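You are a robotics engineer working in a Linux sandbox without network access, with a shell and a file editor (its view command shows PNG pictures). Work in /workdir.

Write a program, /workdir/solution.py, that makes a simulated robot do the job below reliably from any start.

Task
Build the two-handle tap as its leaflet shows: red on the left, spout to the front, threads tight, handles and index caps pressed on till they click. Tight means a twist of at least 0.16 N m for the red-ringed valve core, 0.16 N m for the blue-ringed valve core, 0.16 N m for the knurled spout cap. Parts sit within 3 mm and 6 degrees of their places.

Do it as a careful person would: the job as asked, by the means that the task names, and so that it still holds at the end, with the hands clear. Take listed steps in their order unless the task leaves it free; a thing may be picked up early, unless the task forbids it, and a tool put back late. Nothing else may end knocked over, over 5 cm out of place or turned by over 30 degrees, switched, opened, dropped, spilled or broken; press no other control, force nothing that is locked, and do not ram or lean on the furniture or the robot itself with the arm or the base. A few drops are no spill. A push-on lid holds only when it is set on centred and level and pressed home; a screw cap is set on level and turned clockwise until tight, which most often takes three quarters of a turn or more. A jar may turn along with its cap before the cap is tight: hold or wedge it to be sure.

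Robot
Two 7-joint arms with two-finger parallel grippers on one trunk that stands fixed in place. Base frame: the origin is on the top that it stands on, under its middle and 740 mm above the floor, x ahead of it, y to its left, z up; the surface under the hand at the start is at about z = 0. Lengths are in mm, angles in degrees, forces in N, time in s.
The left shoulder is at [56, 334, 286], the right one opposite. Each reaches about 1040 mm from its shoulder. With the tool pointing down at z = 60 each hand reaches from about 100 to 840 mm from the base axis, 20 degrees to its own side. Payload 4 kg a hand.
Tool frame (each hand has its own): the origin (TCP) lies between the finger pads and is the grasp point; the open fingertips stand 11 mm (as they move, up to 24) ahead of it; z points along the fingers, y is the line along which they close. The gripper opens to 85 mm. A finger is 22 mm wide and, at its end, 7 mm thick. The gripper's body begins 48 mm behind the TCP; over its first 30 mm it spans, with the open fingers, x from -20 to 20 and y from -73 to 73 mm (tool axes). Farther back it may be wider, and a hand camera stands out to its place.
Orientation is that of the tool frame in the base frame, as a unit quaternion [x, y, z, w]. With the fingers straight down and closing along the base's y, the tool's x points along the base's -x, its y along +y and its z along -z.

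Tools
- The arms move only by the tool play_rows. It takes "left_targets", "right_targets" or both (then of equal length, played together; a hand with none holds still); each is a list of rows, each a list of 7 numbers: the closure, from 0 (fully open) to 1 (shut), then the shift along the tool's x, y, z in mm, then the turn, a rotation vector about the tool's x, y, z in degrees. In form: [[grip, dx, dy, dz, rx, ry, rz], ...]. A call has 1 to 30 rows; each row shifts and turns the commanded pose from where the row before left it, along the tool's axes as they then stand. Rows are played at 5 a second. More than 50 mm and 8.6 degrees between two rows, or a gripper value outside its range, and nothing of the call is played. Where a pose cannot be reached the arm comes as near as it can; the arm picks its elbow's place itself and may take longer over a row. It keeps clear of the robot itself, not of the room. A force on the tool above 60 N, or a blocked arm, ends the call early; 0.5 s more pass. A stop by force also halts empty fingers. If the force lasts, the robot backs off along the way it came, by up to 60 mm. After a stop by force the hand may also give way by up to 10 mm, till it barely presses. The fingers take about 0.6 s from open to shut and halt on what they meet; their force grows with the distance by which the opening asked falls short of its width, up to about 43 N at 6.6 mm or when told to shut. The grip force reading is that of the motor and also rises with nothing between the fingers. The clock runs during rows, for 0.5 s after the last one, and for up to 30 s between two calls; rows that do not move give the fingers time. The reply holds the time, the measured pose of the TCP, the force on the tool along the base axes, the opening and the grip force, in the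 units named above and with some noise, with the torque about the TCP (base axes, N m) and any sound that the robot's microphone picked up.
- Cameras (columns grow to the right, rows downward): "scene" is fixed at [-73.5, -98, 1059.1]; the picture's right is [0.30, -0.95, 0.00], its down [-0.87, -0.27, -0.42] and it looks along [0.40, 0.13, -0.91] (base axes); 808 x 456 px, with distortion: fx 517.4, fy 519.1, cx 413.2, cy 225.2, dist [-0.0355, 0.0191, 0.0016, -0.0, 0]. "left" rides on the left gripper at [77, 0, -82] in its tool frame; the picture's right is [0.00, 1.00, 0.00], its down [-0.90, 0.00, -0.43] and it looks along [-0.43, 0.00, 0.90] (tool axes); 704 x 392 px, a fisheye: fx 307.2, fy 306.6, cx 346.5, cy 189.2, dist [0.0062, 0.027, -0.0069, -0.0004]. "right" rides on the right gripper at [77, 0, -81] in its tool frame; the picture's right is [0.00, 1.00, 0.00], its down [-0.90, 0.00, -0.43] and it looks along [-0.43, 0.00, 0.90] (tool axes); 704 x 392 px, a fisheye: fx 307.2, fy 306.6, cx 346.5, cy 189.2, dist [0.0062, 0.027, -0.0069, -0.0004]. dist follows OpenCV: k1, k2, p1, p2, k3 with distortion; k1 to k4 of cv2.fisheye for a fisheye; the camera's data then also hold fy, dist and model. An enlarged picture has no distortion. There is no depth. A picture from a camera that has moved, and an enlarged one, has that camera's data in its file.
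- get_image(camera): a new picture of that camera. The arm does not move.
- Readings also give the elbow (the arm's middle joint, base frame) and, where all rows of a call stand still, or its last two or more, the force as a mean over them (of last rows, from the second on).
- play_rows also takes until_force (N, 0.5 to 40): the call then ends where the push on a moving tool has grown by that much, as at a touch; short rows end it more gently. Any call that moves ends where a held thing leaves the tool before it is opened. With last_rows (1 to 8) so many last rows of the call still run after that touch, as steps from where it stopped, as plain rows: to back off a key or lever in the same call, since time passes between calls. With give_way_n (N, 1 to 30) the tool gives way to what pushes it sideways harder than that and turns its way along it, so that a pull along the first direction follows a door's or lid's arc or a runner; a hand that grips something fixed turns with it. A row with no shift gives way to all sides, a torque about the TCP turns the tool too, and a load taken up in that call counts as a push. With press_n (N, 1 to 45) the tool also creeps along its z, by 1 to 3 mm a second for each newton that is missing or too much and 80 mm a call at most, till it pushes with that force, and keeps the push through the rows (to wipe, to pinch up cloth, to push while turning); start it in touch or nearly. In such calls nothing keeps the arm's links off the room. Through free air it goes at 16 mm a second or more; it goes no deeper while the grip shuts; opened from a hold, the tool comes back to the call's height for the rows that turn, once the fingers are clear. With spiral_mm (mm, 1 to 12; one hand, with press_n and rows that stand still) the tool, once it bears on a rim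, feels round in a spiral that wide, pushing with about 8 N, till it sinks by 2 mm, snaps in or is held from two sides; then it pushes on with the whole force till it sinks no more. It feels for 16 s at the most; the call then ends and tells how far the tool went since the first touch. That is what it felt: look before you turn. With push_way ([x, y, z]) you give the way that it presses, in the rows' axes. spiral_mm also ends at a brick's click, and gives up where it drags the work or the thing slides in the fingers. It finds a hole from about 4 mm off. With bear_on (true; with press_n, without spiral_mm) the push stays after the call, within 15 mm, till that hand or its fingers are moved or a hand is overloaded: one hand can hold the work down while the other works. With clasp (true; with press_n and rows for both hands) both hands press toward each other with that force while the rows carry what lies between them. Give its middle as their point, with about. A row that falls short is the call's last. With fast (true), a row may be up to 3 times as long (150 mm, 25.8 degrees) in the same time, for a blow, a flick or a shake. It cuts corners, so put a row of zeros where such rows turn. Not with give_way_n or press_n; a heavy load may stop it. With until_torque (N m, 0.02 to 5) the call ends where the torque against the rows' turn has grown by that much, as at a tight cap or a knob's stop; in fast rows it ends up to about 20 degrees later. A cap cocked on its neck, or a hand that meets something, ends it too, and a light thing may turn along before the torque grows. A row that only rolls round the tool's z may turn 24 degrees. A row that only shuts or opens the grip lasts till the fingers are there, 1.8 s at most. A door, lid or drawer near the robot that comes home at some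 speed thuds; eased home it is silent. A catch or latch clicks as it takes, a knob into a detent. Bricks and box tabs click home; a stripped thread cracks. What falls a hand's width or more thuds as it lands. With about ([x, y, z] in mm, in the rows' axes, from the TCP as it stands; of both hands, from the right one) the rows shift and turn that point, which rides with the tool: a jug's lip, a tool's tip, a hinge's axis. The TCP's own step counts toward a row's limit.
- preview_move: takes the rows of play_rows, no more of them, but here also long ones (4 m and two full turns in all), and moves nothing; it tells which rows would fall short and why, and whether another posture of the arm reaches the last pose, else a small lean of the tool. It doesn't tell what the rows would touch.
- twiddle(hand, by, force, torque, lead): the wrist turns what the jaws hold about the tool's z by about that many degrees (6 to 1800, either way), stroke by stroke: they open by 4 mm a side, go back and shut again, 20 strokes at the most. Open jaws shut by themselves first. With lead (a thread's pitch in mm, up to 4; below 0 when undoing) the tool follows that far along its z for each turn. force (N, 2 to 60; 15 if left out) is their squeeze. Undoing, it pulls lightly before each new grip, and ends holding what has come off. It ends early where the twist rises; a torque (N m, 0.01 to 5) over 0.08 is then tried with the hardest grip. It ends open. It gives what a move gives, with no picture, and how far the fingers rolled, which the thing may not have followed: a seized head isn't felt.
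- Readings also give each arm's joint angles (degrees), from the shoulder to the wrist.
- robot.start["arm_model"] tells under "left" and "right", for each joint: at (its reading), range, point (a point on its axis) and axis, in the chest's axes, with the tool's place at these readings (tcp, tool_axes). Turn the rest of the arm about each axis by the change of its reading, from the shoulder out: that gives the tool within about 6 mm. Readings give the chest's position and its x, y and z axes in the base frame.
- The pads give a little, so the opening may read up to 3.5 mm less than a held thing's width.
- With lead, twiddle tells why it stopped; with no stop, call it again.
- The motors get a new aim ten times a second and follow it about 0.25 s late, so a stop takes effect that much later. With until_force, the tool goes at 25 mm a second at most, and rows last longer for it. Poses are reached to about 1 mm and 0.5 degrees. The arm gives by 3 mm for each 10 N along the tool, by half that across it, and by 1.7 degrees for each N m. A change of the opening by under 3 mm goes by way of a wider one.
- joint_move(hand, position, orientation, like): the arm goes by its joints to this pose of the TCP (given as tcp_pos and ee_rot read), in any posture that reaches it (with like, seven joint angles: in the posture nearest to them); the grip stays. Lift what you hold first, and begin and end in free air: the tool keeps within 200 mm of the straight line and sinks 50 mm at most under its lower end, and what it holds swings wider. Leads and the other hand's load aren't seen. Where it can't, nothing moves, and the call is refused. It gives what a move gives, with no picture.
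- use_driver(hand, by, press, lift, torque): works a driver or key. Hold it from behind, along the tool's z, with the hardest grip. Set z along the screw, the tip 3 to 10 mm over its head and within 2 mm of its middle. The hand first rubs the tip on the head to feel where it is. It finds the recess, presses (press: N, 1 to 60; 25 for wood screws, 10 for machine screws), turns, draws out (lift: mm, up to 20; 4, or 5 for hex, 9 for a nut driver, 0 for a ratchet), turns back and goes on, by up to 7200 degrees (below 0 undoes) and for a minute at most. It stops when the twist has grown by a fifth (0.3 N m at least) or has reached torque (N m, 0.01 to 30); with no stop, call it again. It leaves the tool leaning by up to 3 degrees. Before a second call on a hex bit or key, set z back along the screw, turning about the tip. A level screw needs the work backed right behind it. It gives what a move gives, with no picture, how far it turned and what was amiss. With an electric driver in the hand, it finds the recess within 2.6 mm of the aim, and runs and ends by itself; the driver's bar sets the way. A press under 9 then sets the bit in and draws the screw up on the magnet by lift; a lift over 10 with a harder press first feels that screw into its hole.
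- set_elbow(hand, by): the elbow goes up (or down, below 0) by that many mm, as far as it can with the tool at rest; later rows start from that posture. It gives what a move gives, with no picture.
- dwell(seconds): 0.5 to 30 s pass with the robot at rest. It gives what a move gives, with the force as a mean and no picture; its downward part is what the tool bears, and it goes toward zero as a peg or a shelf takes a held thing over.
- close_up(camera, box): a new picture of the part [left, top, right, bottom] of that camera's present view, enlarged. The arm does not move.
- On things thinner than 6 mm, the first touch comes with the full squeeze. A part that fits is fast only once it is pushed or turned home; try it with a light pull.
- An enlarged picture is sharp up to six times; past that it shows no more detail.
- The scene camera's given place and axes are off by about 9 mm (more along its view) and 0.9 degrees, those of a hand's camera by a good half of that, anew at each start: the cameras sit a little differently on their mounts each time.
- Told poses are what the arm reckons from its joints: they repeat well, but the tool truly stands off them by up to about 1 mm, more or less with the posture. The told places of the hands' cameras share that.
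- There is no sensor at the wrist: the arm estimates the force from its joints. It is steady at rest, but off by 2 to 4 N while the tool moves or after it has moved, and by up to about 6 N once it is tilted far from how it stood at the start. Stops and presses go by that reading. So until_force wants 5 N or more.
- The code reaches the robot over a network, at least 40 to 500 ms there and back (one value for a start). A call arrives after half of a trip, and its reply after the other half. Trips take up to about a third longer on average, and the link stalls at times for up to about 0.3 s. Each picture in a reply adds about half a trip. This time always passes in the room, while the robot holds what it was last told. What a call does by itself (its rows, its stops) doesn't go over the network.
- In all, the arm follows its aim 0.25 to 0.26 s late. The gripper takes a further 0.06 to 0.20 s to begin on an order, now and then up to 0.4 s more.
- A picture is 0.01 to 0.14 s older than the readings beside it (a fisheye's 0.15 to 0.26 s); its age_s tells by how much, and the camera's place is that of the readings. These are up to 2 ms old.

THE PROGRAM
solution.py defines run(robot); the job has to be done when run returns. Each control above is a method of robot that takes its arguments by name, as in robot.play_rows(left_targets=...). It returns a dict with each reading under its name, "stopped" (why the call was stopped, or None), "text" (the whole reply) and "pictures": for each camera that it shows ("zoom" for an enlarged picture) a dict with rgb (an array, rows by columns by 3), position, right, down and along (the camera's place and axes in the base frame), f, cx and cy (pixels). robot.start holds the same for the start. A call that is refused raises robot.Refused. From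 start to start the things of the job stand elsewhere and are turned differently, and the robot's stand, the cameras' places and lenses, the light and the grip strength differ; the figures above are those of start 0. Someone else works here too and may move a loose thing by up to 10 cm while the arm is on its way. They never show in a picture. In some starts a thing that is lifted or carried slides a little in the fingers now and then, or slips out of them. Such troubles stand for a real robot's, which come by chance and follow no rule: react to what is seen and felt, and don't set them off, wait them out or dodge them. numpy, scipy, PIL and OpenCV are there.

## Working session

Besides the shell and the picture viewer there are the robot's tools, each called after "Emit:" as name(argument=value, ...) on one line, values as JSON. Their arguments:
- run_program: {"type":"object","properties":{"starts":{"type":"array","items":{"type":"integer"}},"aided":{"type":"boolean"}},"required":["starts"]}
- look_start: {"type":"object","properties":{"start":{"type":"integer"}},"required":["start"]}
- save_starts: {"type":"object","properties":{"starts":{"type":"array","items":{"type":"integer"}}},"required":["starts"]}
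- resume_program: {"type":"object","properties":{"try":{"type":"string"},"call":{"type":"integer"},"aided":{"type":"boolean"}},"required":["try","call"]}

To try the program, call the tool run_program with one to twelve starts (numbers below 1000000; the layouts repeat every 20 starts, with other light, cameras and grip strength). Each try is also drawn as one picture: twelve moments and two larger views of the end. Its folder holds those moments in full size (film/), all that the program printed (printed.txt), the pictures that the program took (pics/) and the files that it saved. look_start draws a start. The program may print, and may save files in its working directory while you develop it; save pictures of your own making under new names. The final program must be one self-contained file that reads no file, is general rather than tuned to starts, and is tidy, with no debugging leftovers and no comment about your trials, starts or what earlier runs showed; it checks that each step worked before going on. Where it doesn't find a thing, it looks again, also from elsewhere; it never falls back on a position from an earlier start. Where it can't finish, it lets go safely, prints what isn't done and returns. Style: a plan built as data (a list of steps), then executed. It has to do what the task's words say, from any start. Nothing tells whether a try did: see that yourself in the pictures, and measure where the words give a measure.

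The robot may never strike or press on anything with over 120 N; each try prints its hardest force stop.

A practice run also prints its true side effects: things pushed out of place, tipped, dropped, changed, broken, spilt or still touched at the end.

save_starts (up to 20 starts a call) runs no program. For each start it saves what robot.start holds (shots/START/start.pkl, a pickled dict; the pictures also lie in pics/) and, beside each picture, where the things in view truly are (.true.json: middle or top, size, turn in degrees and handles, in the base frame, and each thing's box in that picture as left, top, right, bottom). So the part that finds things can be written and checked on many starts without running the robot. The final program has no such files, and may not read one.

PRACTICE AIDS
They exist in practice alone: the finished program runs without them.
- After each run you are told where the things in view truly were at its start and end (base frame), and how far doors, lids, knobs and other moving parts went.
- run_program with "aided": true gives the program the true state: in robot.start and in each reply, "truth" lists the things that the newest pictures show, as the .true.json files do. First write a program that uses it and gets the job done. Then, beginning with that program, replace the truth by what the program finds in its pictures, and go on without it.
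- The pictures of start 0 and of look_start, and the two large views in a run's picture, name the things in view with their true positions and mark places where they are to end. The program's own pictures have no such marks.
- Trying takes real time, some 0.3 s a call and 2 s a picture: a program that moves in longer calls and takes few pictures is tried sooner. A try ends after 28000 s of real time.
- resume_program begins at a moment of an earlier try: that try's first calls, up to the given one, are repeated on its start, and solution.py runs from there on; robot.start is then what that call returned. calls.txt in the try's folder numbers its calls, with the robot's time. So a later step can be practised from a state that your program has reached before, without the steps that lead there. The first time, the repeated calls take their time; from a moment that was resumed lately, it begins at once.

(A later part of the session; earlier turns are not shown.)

View /workdir/dev/a.png

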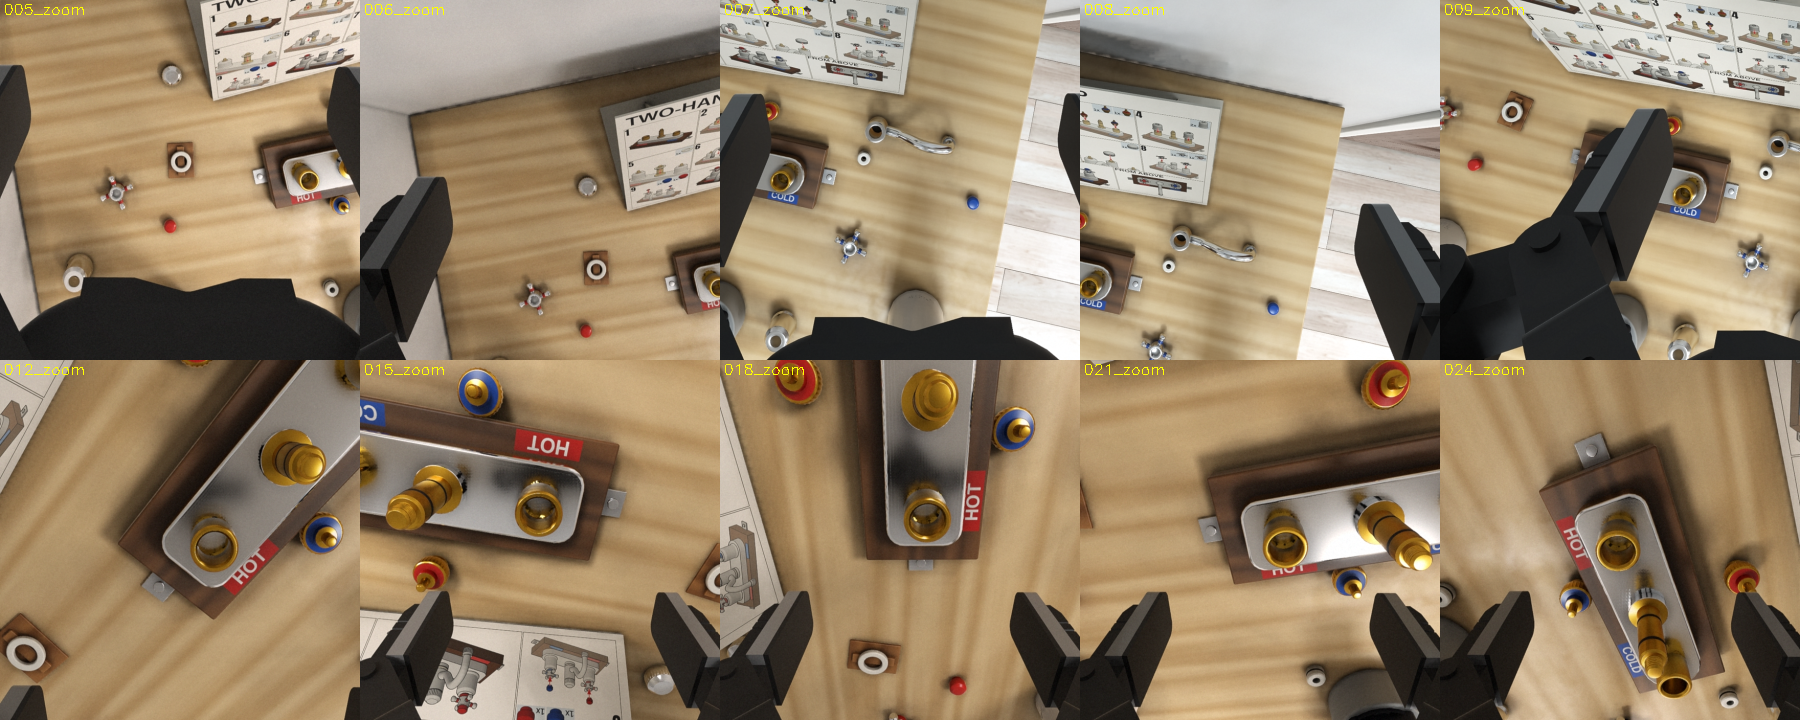

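```bash
cd /workdir && ls . src dev runs && wc -l src/*.py && cat src/10_head.py src/20_shapes.py src/30_view.py
```

```text
.:
dev
pics
runs
shots
solution.py
src
start0

dev:
M0.npy
P0.pkl
a.png
b.png
base0.py
build.sh
geo1.py
geo2.py
lib.py
log.py
mont.py
scenes0.png
scenes12.png
scenes16.png
scenes4.png
scenes8.png
t_geo.py
t_survey.py
util.py

runs:
002_start0
003_start0
004_start0
004_start20
006_start1
006_start12
006_start19
007_start0
008_start0
009_start0
009_start19

src:
10_head.py
20_shapes.py
30_view.py
35_edges.py
40_find.py
50_kin.py
55_clear.py
60_hand.py
   78 src/10_head.py
  109 src/20_shapes.py
   66 src/30_view.py
  116 src/35_edges.py
  185 src/40_find.py
   60 src/50_kin.py
   99 src/55_clear.py
  110 src/60_hand.py
  823 total
"""Builds the two-handle tap of the leaflet with a two-armed robot.

Lengths are in mm, angles in degrees, places in the base frame.
"""
from dataclasses import dataclass, field
from itertools import product

import cv2
import numpy as np
from scipy import ndimage
from scipy.optimize import least_squares
from scipy.spatial.transform import Rotation

UP = np.array([0.0, 0.0, 1.0])


class Trouble(Exception):
    """A step did not go as it should."""


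# ---------------------------------------------------------------- geometry

def unit(v):
    v = np.asarray(v, float)
    return v / np.maximum(np.linalg.norm(v, axis=-1, keepdims=True), 1e-9)


def turn(axis, angle):
    """Rotation matrices about 'x', 'y' or 'z' for an angle or an array of angles."""
    a = np.radians(np.asarray(angle, float))
    i = "xyz".index(axis)
    j, k = (i + 1) % 3, (i + 2) % 3
    m = np.zeros(a.shape + (3, 3))
    m[..., i, i] = 1
    m[..., j, j] = m[..., k, k] = np.cos(a)
    m[..., k, j], m[..., j, k] = np.sin(a), -np.sin(a)
    return m


def spin(vector):
    """The rotation matrix of a rotation vector."""
    return Rotation.from_rotvec(vector, degrees=True).as_matrix()


def heading(angle):
    return turn("z", angle)[..., 0]


def bearing(v):
    v = np.asarray(v, float)
    return np.degrees(np.arctan2(v[..., 1], v[..., 0]))


def wrap(angle, period=360.0):
    return (angle + period / 2) % period - period / 2


def angle_between(a, b):
    return float(np.degrees(np.arccos(np.clip(unit(a) @ unit(b), -1, 1))))


def at(xy, z):
    return np.array([xy[0], xy[1], z], float)


def apart(a, b):
    """The distance of two places seen from above."""
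    return float(np.hypot(a[0] - b[0], a[1] - b[1]))


def hand_axes(yaw, pitch=0.0, roll=0.0):
    """Tool axes with the fingers down and the camera toward the bearing yaw.

    A pitch above 0 leans the wrist toward the camera's side.
    """
    return turn("z", yaw) @ turn("y", pitch) @ turn("x", np.asarray(roll) + 180.0)


# ---------------------------------------------------------------- the kit

@dataclass(frozen=True)
class Shape:
    """A turned part: its outline and its sharp rims as (radius, height), and its bore."""
    outline: tuple
    rims: tuple
    bore: float = -1.0

    @property
    def height(self):
        return self.outline[-1][1]

    @property
    def radius(self):
        return max(r for r, _ in self.outline)

    def contains(self, radius, height):
        r, z = np.array(self.outline, float).T
        return ((radius < np.interp(height, z, r) - 0.15) & (radius > self.bore + 0.15)
                & (height > 0.15) & (height < self.height - 0.15))


SEAT = Shape(((9.8, 0), (10.8, 1), (10.8, 13), (9.8, 14)), ((4.5, 14), (10.8, 13)), 4.5)
CORE = Shape(((10, 0), (11, 1), (11, 10), (15.4, 10.1), (15.4, 22), (13.5, 24), (8, 24.1),
              (8, 31), (4, 31.1), (4, 44), (3, 45)), ((13.5, 24), (8, 31), (4, 44)))
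SHROUD = Shape(((22, 0), (22, 2), (20, 5), (20, 38), (16, 44)), ((9, 44), (16, 44), (20, 38)), 9)
RING = Shape(((16.2, 0), (17, 0.8), (17, 4.2), (16.2, 5)), ((10.6, 4.2), (17, 4.2)), 10.6)
HUB = Shape(((17, 0), (17, 47), (16, 48)), ((10.6, 47), (16, 48)), 10.6)
CAP = Shape(((16.4, 0), (16.4, 15), (10, 20)), ((10, 20), (16, 15.3)))
HANDLE = Shape(((11.5, 0), (11.5, 23), (10.5, 24)), ((7.3, 23), (8.4, 24), (10.5, 24)), 7.3)
INDEX = Shape(((6.2, 0), (7, 0.8), (7, 6), (10, 6.1), (10, 14), (7, 17)),
              ((10, 6.2), (10, 14), (7, 17)))
CUP = Shape(((16, 43), (16, 69), (15, 70)), ((11.5, 68.5), (13, 70), (15, 70), (16, 69)), 11.5)
POST = Shape(((17, 43), (17, 52), (10, 52.1), (10, 103), (8.5, 104.5), (6, 104.6), (6, 113),
              (4.7, 114.5)), ((17, 52), (10, 103), (4.7, 114.5)))

HOT, MIDDLE, COLD = 72.0, 0.0, -72.0     # stations along the tap's body
LABEL_OUT, BOARD_TOP = 40.0, 25.0
REST_TOP = 7.0
SPOUT_TUBE = ((26, 23), (38, 28), (49, 41), (60, 55), (75, 67), (92, 70), (110, 62), (121, 45),
              (123, 27), (123, 11))      # (distance from the hub, height)


@dataclass(frozen=True)
class Kind:
    """A kind of part: how it is gripped and how it looks from above.

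    width is what lies between the pads, tips the height of the fingertips over its foot.
    bands are (tint, height, inner radius, outer radius, the share that is enough).
    """
    name: str
    shape: Shape
    width: float
    tips: float
    bands: tuple
    tint: str = "pale"


def coloured_kinds(tint):
    return (
        Kind(f"{tint}-ringed valve core", CORE, 30.5, 12.0,
             ((tint, 24, 9, 12.5, 0.7), ("brass", 33, 0, 6, 0.7), ("wood", 0, 27, 33, 0.4)), tint),
        Kind(f"{tint}-ringed cross handle", HANDLE, 32.0, 6.0,
             ((tint, 17, 14.5, 18.5, 0.25), ("plain", 24, 0, 10, 0.7),
              ("not " + tint, 24, 0, 8, 0.95), ("wood", 0, 36, 42, 0.4)), tint),
        Kind(f"{tint} index cap", INDEX, 20.0, 7.5,
             ((tint, 15, 0, 4, 0.9), (tint, 14, 4, 8.5, 0.9), ("not " + tint, 11, 13, 17, 0.9),
              ("wood", 0, 18, 24, 0.4)), tint))


VALVE_SEAT = Kind("valve seat", SEAT, 21.6, 6.0,
                  (("white", 14, 6, 9, 0.9), ("not white", 14, 0, 3, 0.8),
                   ("not pale", 9, 14, 18, 0.75), ("wood", 0, 18, 24, 0.4)))
CHROME_SHROUD = Kind("chrome shroud", SHROUD, 40.0, 16.0,
                     (("pale", 44, 10.5, 15, 0.85), ("plain", 41, 16.5, 19, 0.7),
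                      ("dark", 44, 0, 7, 0.8), ("wood", 0, 34, 40, 0.4)))
SLIDE_RING = Kind("slide ring", RING, 34.0, -2.0,
                  (("white", 12, 12, 15.5, 0.9), ("not pale", 12, 0, 8, 0.9),
                   ("not pale", 10, 19.5, 23, 0.9), ("wood", 0, 40, 46, 0.4)))
SPOUT = Kind("swivel spout", HUB, 34.0, 12.0,
             (("pale", 48, 12, 15.5, 0.85), ("not white", 48, 0, 7, 0.6),
              ("not pale", 48, 20, 24, 0.65), ("wood", 0, 32, 38, 0.3)))
SPOUT_CAP = Kind("knurled spout cap", CAP, 32.6, 3.0,
                 (("pale", 20, 0, 4, 0.9), ("pale", 20, 4, 9, 0.9), ("plain", 18, 10.5, 14.5, 0.75),
                  ("not pale", 12, 19, 23, 0.8), ("wood", 0, 25, 31, 0.4)))
RED_CORE, RED_HANDLE, RED_INDEX = coloured_kinds("red")
BLUE_CORE, BLUE_HANDLE, BLUE_INDEX = coloured_kinds("blue")


@dataclass(eq=False)
class Part:
    """A part where it stands; yaw is the bearing of its tube, its arms or its rest."""
    kind: Kind
    foot: np.ndarray
    yaw: float = 0.0
    score: float = 1.0


@dataclass
class Board:
    """The tap's body; yaw is the bearing of its back."""
    middle: np.ndarray
    yaw: float

    def place(self, station, z=0.0):
        return self.middle + station * heading(self.yaw + 90) + z * UP


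# ---------------------------------------------------------------- pictures

class View:
    """A picture with its camera. mount corrects the camera's told place and axes."""

    def __init__(self, picture, mount=None):
        self.picture = picture
        self.rgb = np.ascontiguousarray(picture["rgb"])
        self.size = np.array(self.rgb.shape[1::-1])
        self.focal = np.array([picture["f"], picture.get("fy", picture["f"])], float)
        self.middle = np.array([picture["cx"], picture["cy"]], float)
        self.model = picture.get("model")
        self.dist = np.asarray(picture.get("dist", ()), float)
        told = np.array([picture["right"], picture["down"], picture["along"]], float).T
        told = Rotation.from_matrix(told).as_matrix()
        mount = np.zeros(6) if mount is None else mount
        self.origin = np.asarray(picture["position"], float) + told @ mount[:3]
        self.axes = told @ spin(mount[3:])

    def project(self, points):
        """Pixels of points; those that the lens does not take in lie far outside."""
        v = (np.asarray(points, float) - self.origin) @ self.axes
        across = np.maximum(np.hypot(v[..., 0], v[..., 1]), 1e-9)
        off_axis = np.arctan2(across, v[..., 2])
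        if self.model == "fisheye":
            bent = off_axis * np.polyval([*self.dist[::-1], 1], off_axis ** 2)
            xy = v[..., :2] * (bent / across)[..., None]
        else:
            xy = v[..., :2] / np.maximum(v[..., 2:], 1e-3)
            if self.dist.size:
                k1, k2, p1, p2, k3 = self.dist
                x, y = np.clip(xy[..., 0], -2, 2), np.clip(xy[..., 1], -2, 2)
                rr = x * x + y * y
                grow = 1 + rr * (k1 + rr * (k2 + rr * k3))
                xy = np.stack([x * grow + 2 * p1 * x * y + p2 * (rr + 2 * x * x),
                               y * grow + 2 * p2 * x * y + p1 * (rr + 2 * y * y)], -1)
        return np.where((off_axis < 1.08)[..., None], xy * self.focal + self.middle, -1e4)

    def rays(self, pixels):
        """Unit directions of pixels."""
        xy = (np.asarray(pixels, float) - self.middle) / self.focal
        if self.dist.size:
            undo = cv2.fisheye.undistortPoints if self.model == "fisheye" else cv2.undistortPoints
            xy = undo(xy.reshape(-1, 1, 2), np.eye(3), self.dist).reshape(xy.shape)
        return unit(np.concatenate([xy, np.ones_like(xy[..., :1])], -1) @ self.axes.T)

    def on_level(self, pixels, z):
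        """Where the rays of pixels meet the height z."""
        d = self.rays(pixels)
        return self.origin + d * ((z - self.origin[2]) / np.minimum(d[..., 2:], -1e-3))

    def shows(self, points, margin=0):
        uv = self.project(points)
        return np.all((uv >= margin) & (uv <= self.size - 1 - margin), axis=-1)

    def scale(self, point):
        """Pixels for each mm at a point."""
        side = unit(np.cross(np.asarray(point) - self.origin, self.axes[:, 1]))
        return float(np.linalg.norm(self.project(point + side) - self.project(point)))


def sample(image, pixels):
    """The image at pixels given as an array (rows, columns, 2)."""
    return cv2.remap(image, np.asarray(pixels, np.float32), None, cv2.INTER_LINEAR)
```

```bash
cd /workdir && cat src/35_edges.py src/40_find.py
```

```text
# ---------------------------------------------------------------- fitting round edges

@dataclass
class Edges:
    """Edge points found in a view, with the circle (radius, height) that each belongs to."""
    view: View
    circles: np.ndarray
    spokes: np.ndarray
    pixels: np.ndarray
    normals: np.ndarray
    sought: int

    def misses(self, foot, axis=UP, view=None):
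        """How far (pixels) the points lie from the circles of a part at this pose."""
        spokes = unit(self.spokes - np.outer(self.spokes @ axis, axis))
        points = foot + spokes * self.circles[:, :1] + axis * self.circles[:, 1:]
        return (((view or self.view).project(points) - self.pixels) * self.normals).sum(axis=1)


def rim_points(view, shape, foot, axis=UP, hidden=None, count=90):
    """Circles, spokes, pixels and picture normals of the points of a part's rims that show."""
    first = unit(np.cross(axis, view.axes[:, np.abs(axis @ view.axes).argmin()]))
    ring = heading(np.arange(count) * 360 / count) @ np.array([first, np.cross(axis, first), axis])
    spokes = np.tile(ring, (len(shape.rims), 1))
    circles = np.repeat(np.array(shape.rims, float), count, axis=0)
    local = spokes * circles[:, :1] + axis * circles[:, 1:]
    sight = unit(view.origin - foot - local)
    way = local + sight * np.arange(1.0, 60.0, 1.5)[:, None, None]
    height = way @ axis
    radius = np.linalg.norm(way - height[..., None] * axis, axis=-1)
    keep = ~shape.contains(radius, height).any(axis=0) & view.shows(foot + local, 3)
    if hidden is not None:
        keep &= ~hidden(foot + way).any(axis=0)
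    points = foot + local[keep]
    pixels = view.project(points)
    tangents = unit(view.project(points + 0.1 * np.cross(axis, spokes[keep])) - pixels)
    return circles[keep], spokes[keep], pixels, tangents[:, ::-1] * [1, -1]


def match_rims(view, shape, foot, reach, axis=UP, hidden=None):
    """The pixel of the part's top where its rims match best, within reach of a guess."""
    top = foot + axis * shape.height
    shrink = min(1.0, 3.0 / view.scale(top))
    small = cv2.resize(view.rgb, None, fx=shrink, fy=shrink, interpolation=cv2.INTER_AREA)
    small = cv2.GaussianBlur(small.astype(np.float32), (0, 0), 0.7)
    gx, gy = (cv2.Sobel(small, -1, dx, 1 - dx, scale=0.125) for dx in (1, 0))
    strength = (gx * gx + gy * gy).sum(axis=2) + 100
    fields = [(gx * gx - gy * gy).sum(axis=2) / strength, 2 * (gx * gy).sum(axis=2) / strength]
    _, _, pixels, normals = rim_points(view, shape, foot, axis, hidden)
    centre = view.project(top)
    if len(pixels) < 20:
        return centre
    offsets = np.round((pixels - centre) * shrink).astype(int)
    half = np.abs(offsets).max()
    doubled = heading(2 * bearing(normals))
    score = 0
    for k, values in enumerate(fields):
        kernel = np.zeros((2 * half + 1, 2 * half + 1), np.float32)
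        np.add.at(kernel, (offsets[:, 1] + half, offsets[:, 0] + half), doubled[:, k])
        score = score + cv2.filter2D(values, -1, kernel, borderType=cv2.BORDER_CONSTANT)
    places = (np.moveaxis(np.indices(score.shape)[::-1], 0, -1) + 0.5) / shrink - 0.5
    score[np.linalg.norm(places - centre, axis=-1) > reach * view.scale(top)] = -np.inf
    return places.reshape(-1, 2)[score.argmax()]


def trace_rims(view, shape, foot, window, axis=UP, hidden=None):
    """The sharpest edge within window (mm) of each rim point."""
    circles, spokes, pixels, normals = rim_points(view, shape, foot, axis, hidden)
    if not len(pixels):
        return Edges(view, circles, spokes, pixels, normals, 1)
    half = max(2.0, window * view.scale(foot + axis * shape.height))
    steps = np.arange(-np.ceil(half) - 2, np.ceil(half) + 2.1, 0.5)
    lines = sample(view.rgb, pixels[:, None] + normals[:, None] * steps[:, None]).astype(float)
    slope = np.linalg.norm(ndimage.gaussian_filter1d(lines, 2.0, axis=1, order=1), axis=2) * 2
    peaks = (slope == ndimage.maximum_filter1d(slope, 3, axis=1)) & (np.abs(steps) <= half)
    best = (np.sqrt(slope) * peaks * np.exp(-0.7 * (steps / half) ** 2)).argmax(axis=1)
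    rows = np.arange(len(best))
    before, peak, after = (slope[rows, best + k] for k in (-1, 0, 1))
    shift = steps[best] + 0.25 * (after - before) / np.maximum(2 * peak - before - after, 1e-6)
    keep = peaks[rows, best] & (peak > 4)
    found = pixels + normals * shift[:, None]
    return Edges(view, circles[keep], spokes[keep], found[keep], normals[keep], len(pixels))


@dataclass
class Fit:
    """A part's pose, and the share of its rims that was found there."""
    foot: np.ndarray
    axis: np.ndarray
    quality: float
    edges: Edges


def refine(view, shape, pose, guess, spread, hidden=None):
    """Fits the numbers of pose(numbers) -> (foot, axis), which may stray from guess by spread."""
    numbers = guess = np.asarray(guess, float)
    for window in (1.2, 0.7, 0.4):
        foot, axis = pose(numbers)
        edges = trace_rims(view, shape, foot, window, axis, hidden)
        if len(edges.pixels) < 20:
            return Fit(foot, axis, 0.0, edges)
        numbers = least_squares(
            lambda n: np.append(edges.misses(*pose(n)), (n - guess) / spread),
            numbers, loss="soft_l1", f_scale=0.4, max_nfev=15).x
    foot, axis = pose(numbers)
    near = max(0.8, 0.2 * view.scale(foot))
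    return Fit(foot, axis, (np.abs(edges.misses(foot, axis)) < near).sum() / edges.sought, edges)


def fit_upright(view, shape, foot, reach, hidden=None):
    """Finds a part that stands upright at the height of foot, within reach of it."""
    z = foot[2]
    top = view.on_level(match_rims(view, shape, foot, reach, UP, hidden), z + shape.height)
    return refine(view, shape, lambda xy: (at(xy, z), UP), top[:2], 10.0, hidden)


# ---------------------------------------------------------------- finding things by colour

def ramp(value, zero, one):
    return np.clip((value - zero) / (one - zero), 0, 1)


def tints(view):
    """Soft masks of the colours in a view, judged against the table's wood in it."""
    r, g, b = cv2.split(np.log(cv2.GaussianBlur(view.rgb.astype(np.float32), (0, 0), 0.7) + 8))
    woody = ((r - g > 0.03) & (r - g < 0.3) & (g - b > 0.15) & (g - b < 0.6)
             & (g - b > r - g) & (g > 4.5))
    if woody.sum() < 100:
        raise Trouble("the table does not show in the picture")
    redness = r - g - np.median((r - g)[woody]) + 0.13
    wood_yellow = np.median((g - b)[woody])
    yellowness = g - b - (0.3 * wood_yellow - 0.04)
    light = np.exp(g - np.median(g[woody]))
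    warmth = yellowness / (0.7 * wood_yellow + 0.04)
    plain = ramp(warmth, 0.62, 0.42) * ramp(yellowness, -0.3, -0.2) * ramp(redness, 0.25, 0.15)
    masks = {
        "plain": plain,
        "pale": plain * ramp(light, 0.35, 0.55),
        "white": plain * ramp(light, 0.95, 1.1),
        "dark": ramp(light, 0.7, 0.5),
        "wood": (ramp(warmth, 0.42, 0.62) * ramp(yellowness, 0.65, 0.5)
                 * ramp(redness, 0.33, 0.25) * ramp(light, 0.3, 0.45)),
        "brown": (ramp(redness, 0.2, 0.28) * ramp(redness, 0.75, 0.6)
                  * ramp(yellowness - redness, 0.2, 0.1) * ramp(light, 0.9, 0.75)),
        "brass": ramp(yellowness, 0.42, 0.6) * ramp(redness - yellowness, 0.1, -0.1),
        "red": ramp(redness, 0.45, 0.7) * ramp(redness - yellowness, 0.1, 0.35),
        "blue": ramp(redness + yellowness, -0.25, -0.55),
    }
    masks.update({"not " + name: 1 - mask for name, mask in masks.items()})
    return {name: mask.astype(np.float32) for name, mask in masks.items()}


class TableMap:
    """A grid over the table on which views are laid flat."""

    def __init__(self, low, high, step):
        self.step = step
        self.x, self.y = (np.arange(low[k], high[k], step) for k in (0, 1))
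        self.xy = np.stack(np.meshgrid(self.x, self.y, indexing="ij"), -1)

    def flatten(self, view, mask, z):
        """The mask of an enlarged view at the height z."""
        cells = np.float32([(0, 0), (100, 0), (100, 100), (0, 100)])
        places = view.on_level(cells + view.size / 2, z)[:, :2]
        grid = np.float32((places - self.xy[0, 0]) / self.step)[:, ::-1]
        warp = cv2.getPerspectiveTransform(np.float32(cells + view.size / 2), grid.copy())
        return cv2.warpPerspective(mask, warp, (len(self.y), len(self.x)))

    def band_share(self, flat, inner, outer):
        offsets = np.arange(-np.ceil(outer / self.step), np.ceil(outer / self.step) + 1) * self.step
        radius = np.hypot(*np.meshgrid(offsets, offsets))
        kernel = ((radius >= inner) & (radius <= outer)).astype(np.float32)
        return cv2.filter2D(flat, -1, kernel / kernel.sum(), borderType=cv2.BORDER_CONSTANT)


def around(view, mask, foot, marks):
    """The mask at marks (radius, height) about a foot, for each whole degree of bearing."""
    marks = np.array(marks, float)
    points = foot + heading(np.arange(360))[:, None] * marks[:, :1] + UP * marks[:, 1:]
    return sample(mask, view.project(points))


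def folded_bearing(values, fold):
    """The bearing of a pattern that repeats fold times in a turn, and how clear it is."""
    wave = (values.mean(axis=1) * np.exp(1j * fold * np.radians(np.arange(360)))).sum()
    return np.degrees(np.angle(wave)) / fold, abs(wave) / (values.mean(axis=1).sum() + 1e-6)


def tube_bearing(view, masks, foot):
    """The bearing of the spout's tube over the table, and how much of the tube shows."""
    along = around(view, masks["plain"], foot, SPOUT_TUBE[1:7])
    best = np.zeros(360)
    for k, (radius, _) in enumerate(SPOUT_TUBE[1:7]):
        half = int(np.degrees(7 / radius))
        line = ndimage.uniform_filter1d(along[:, k], 2 * half + 1, mode="wrap")
        best += line - (np.roll(line, 2 * half + 2) + np.roll(line, -2 * half - 2)) / 2
    return float(best.argmax()), best.max() / along.shape[1]


def describe(view, masks, part):
    """Sets a part's yaw from a view; gives how well its tube, arms or rest show (0 to 1)."""
    if part.kind is SPOUT:
        part.yaw, share = tube_bearing(view, masks, part.foot)
        return ramp(share, 0.2, 0.45)
    if part.kind.shape is HANDLE:
        bands = around(view, masks[part.kind.tint], part.foot, ((15.5, 16), (16.5, 16), (17.5, 16)))
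        part.yaw, clear = folded_bearing(bands, 4)
        return ramp(clear, 0.15, 0.45)
    if part.kind is SLIDE_RING:
        rest = around(view, masks["brown"], at(part.foot, 0), ((24, 2), (26, 2)))
        part.yaw, _ = folded_bearing(rest, 2)
        on_rest = rest.mean() > 0.25
        part.foot = at(part.foot, REST_TOP if on_rest else 0)
        return 1.0 if on_rest else 0.7
    return 1.0


def spot_parts(view, kinds):
    """Everything in an enlarged view that looks like an upright part of these kinds."""
    masks = tints(view)
    corners = view.on_level(np.array(list(product((0, 1), (0, 1)))) * view.size, 20)[:, :2]
    table = TableMap(np.maximum(corners.min(0), -800), np.minimum(corners.max(0), 800), 1.25)
    found = []
    for kind in kinds:
        score = 1
        for tint, z, inner, outer, enough in kind.bands:
            share = table.band_share(table.flatten(view, masks[tint], z), inner, outer)
            score = score * (0.95 * ramp(share, 0.35 * enough, enough) + 0.05 * share)
        peaks = (score == ndimage.maximum_filter(score, 21)) & (score > 0.25)
        for i, j in np.argwhere(peaks):
            near = np.s_[max(i - 4, 0):i + 5, max(j - 4, 0):j + 5]
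            weight = np.maximum(score[near] - 0.7 * score[i, j], 0)[..., None]
            part = Part(kind, at((table.xy[near] * weight).sum(axis=(0, 1)) / weight.sum(), 0))
            part.score = float(score[i, j] * describe(view, masks, part))
            found.append(part)
    return [part for part in found if part.score > 0.25]


def spot_board(view):
    """The tap's body by its brass, its bright deck and its labels; and how well it matches."""
    masks = {name: cv2.GaussianBlur(mask, (0, 0), 1.0) for name, mask in tints(view).items()}
    marks = {
        "brass": [(0, 0, 60), (0, 0, 85), (0, 0, 110)]
        + [(x, s + y, 69) for s in (HOT, COLD) for x, y in ((14, 0), (-14, 0), (0, 14), (0, -14))],
        "plain": [(x, y, 43) for x in (-20, 20) for y in (-40, 40)],
        "brown": [(0, 116, BOARD_TOP), (0, -116, BOARD_TOP), (43, 0, BOARD_TOP), (-43, 0, BOARD_TOP)],
        "red": [(-LABEL_OUT - 3, HOT + y, BOARD_TOP) for y in (-21, 21)],
        "blue": [(-LABEL_OUT - 3, COLD + y, BOARD_TOP) for y in (-22, 22)],
    }
    pixels = np.argwhere(masks["brass"] > 0.5)[:, ::-1]
    middles = np.unique(np.round(view.on_level(pixels, 85)[:, :2] / 3), axis=0)[:8000] * 3
    best = (0.0, None)
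    for yaw in range(-180, 180, 2) if len(middles) else ():
        score = 1
        for tint, points in marks.items():
            points = np.pad(middles, ((0, 0), (0, 1)))[:, None] + np.array(points) @ turn("z", yaw).T
            share = sample(masks[tint], view.project(points)).mean(axis=1)
            score = score * (share ** 3 if tint == "brass" else 0.2 + 0.8 * share)
        if score.max() > best[0]:
            best = (float(score.max()), Board(at(middles[score.argmax()], 0), float(yaw)))
    return best


@dataclass
class Room:
    """The table's corners (walls stand at its back and left) and the leaflet's lower edge."""
    low: np.ndarray
    high: np.ndarray
    leaflet: np.ndarray
    leaflet_yaw: float


def spot_room(views):
    """Measures the table and the leaflet in enlarged views that together cover the table."""
    table = TableMap((-250, -800), (950, 800), 2.0)
    wood = paper = seen = 0
    for view in views:
        masks = tints(view)
        wood = np.maximum(wood, table.flatten(view, masks["wood"], 0))
        paper = paper + table.flatten(view, masks["pale"], 2)
        seen = seen + table.flatten(view, np.ones_like(masks["wood"]), 2)
    paper = paper / np.maximum(seen, 1)
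    patches, _ = ndimage.label(ndimage.binary_opening(wood > 0.5, np.ones((7, 7))))
    top = patches == 1 + np.bincount(patches.ravel(), minlength=2)[1:].argmax()
    xs, ys = table.x[top.sum(axis=1) > 40], table.y[top.sum(axis=0) > 60]
    if not len(xs) or not len(ys):
        raise Trouble("the table was not found")
    offsets = np.stack(np.meshgrid(np.arange(-100, 101, 2.0), np.arange(-230, 231, 2.0),
                                   indexing="ij"), -1)
    best = (-np.inf, None, 0)
    for yaw in range(-20, 21):
        depth, side = np.moveaxis(offsets @ turn("z", yaw)[:2, :2], -1, 0)
        sheet = (depth >= 0) & (depth < 8) & (abs(side) < 210)
        border = (depth > -8) & (depth < 8) & (abs(side) < 222) & ~sheet
        score = (cv2.filter2D(paper - wood, -1, np.float32(sheet) - np.float32(border))
                 * (table.x[:, None] > 200) * (table.x[:, None] < xs[-1] - 100))
        if score.max() > best[0]:
            best = (score.max(), table.xy.reshape(-1, 2)[score.argmax()], yaw)
    return Room(np.array([xs[0], ys[0]]), np.array([xs[-1], ys[-1]]), at(best[1], 0), best[2])
```

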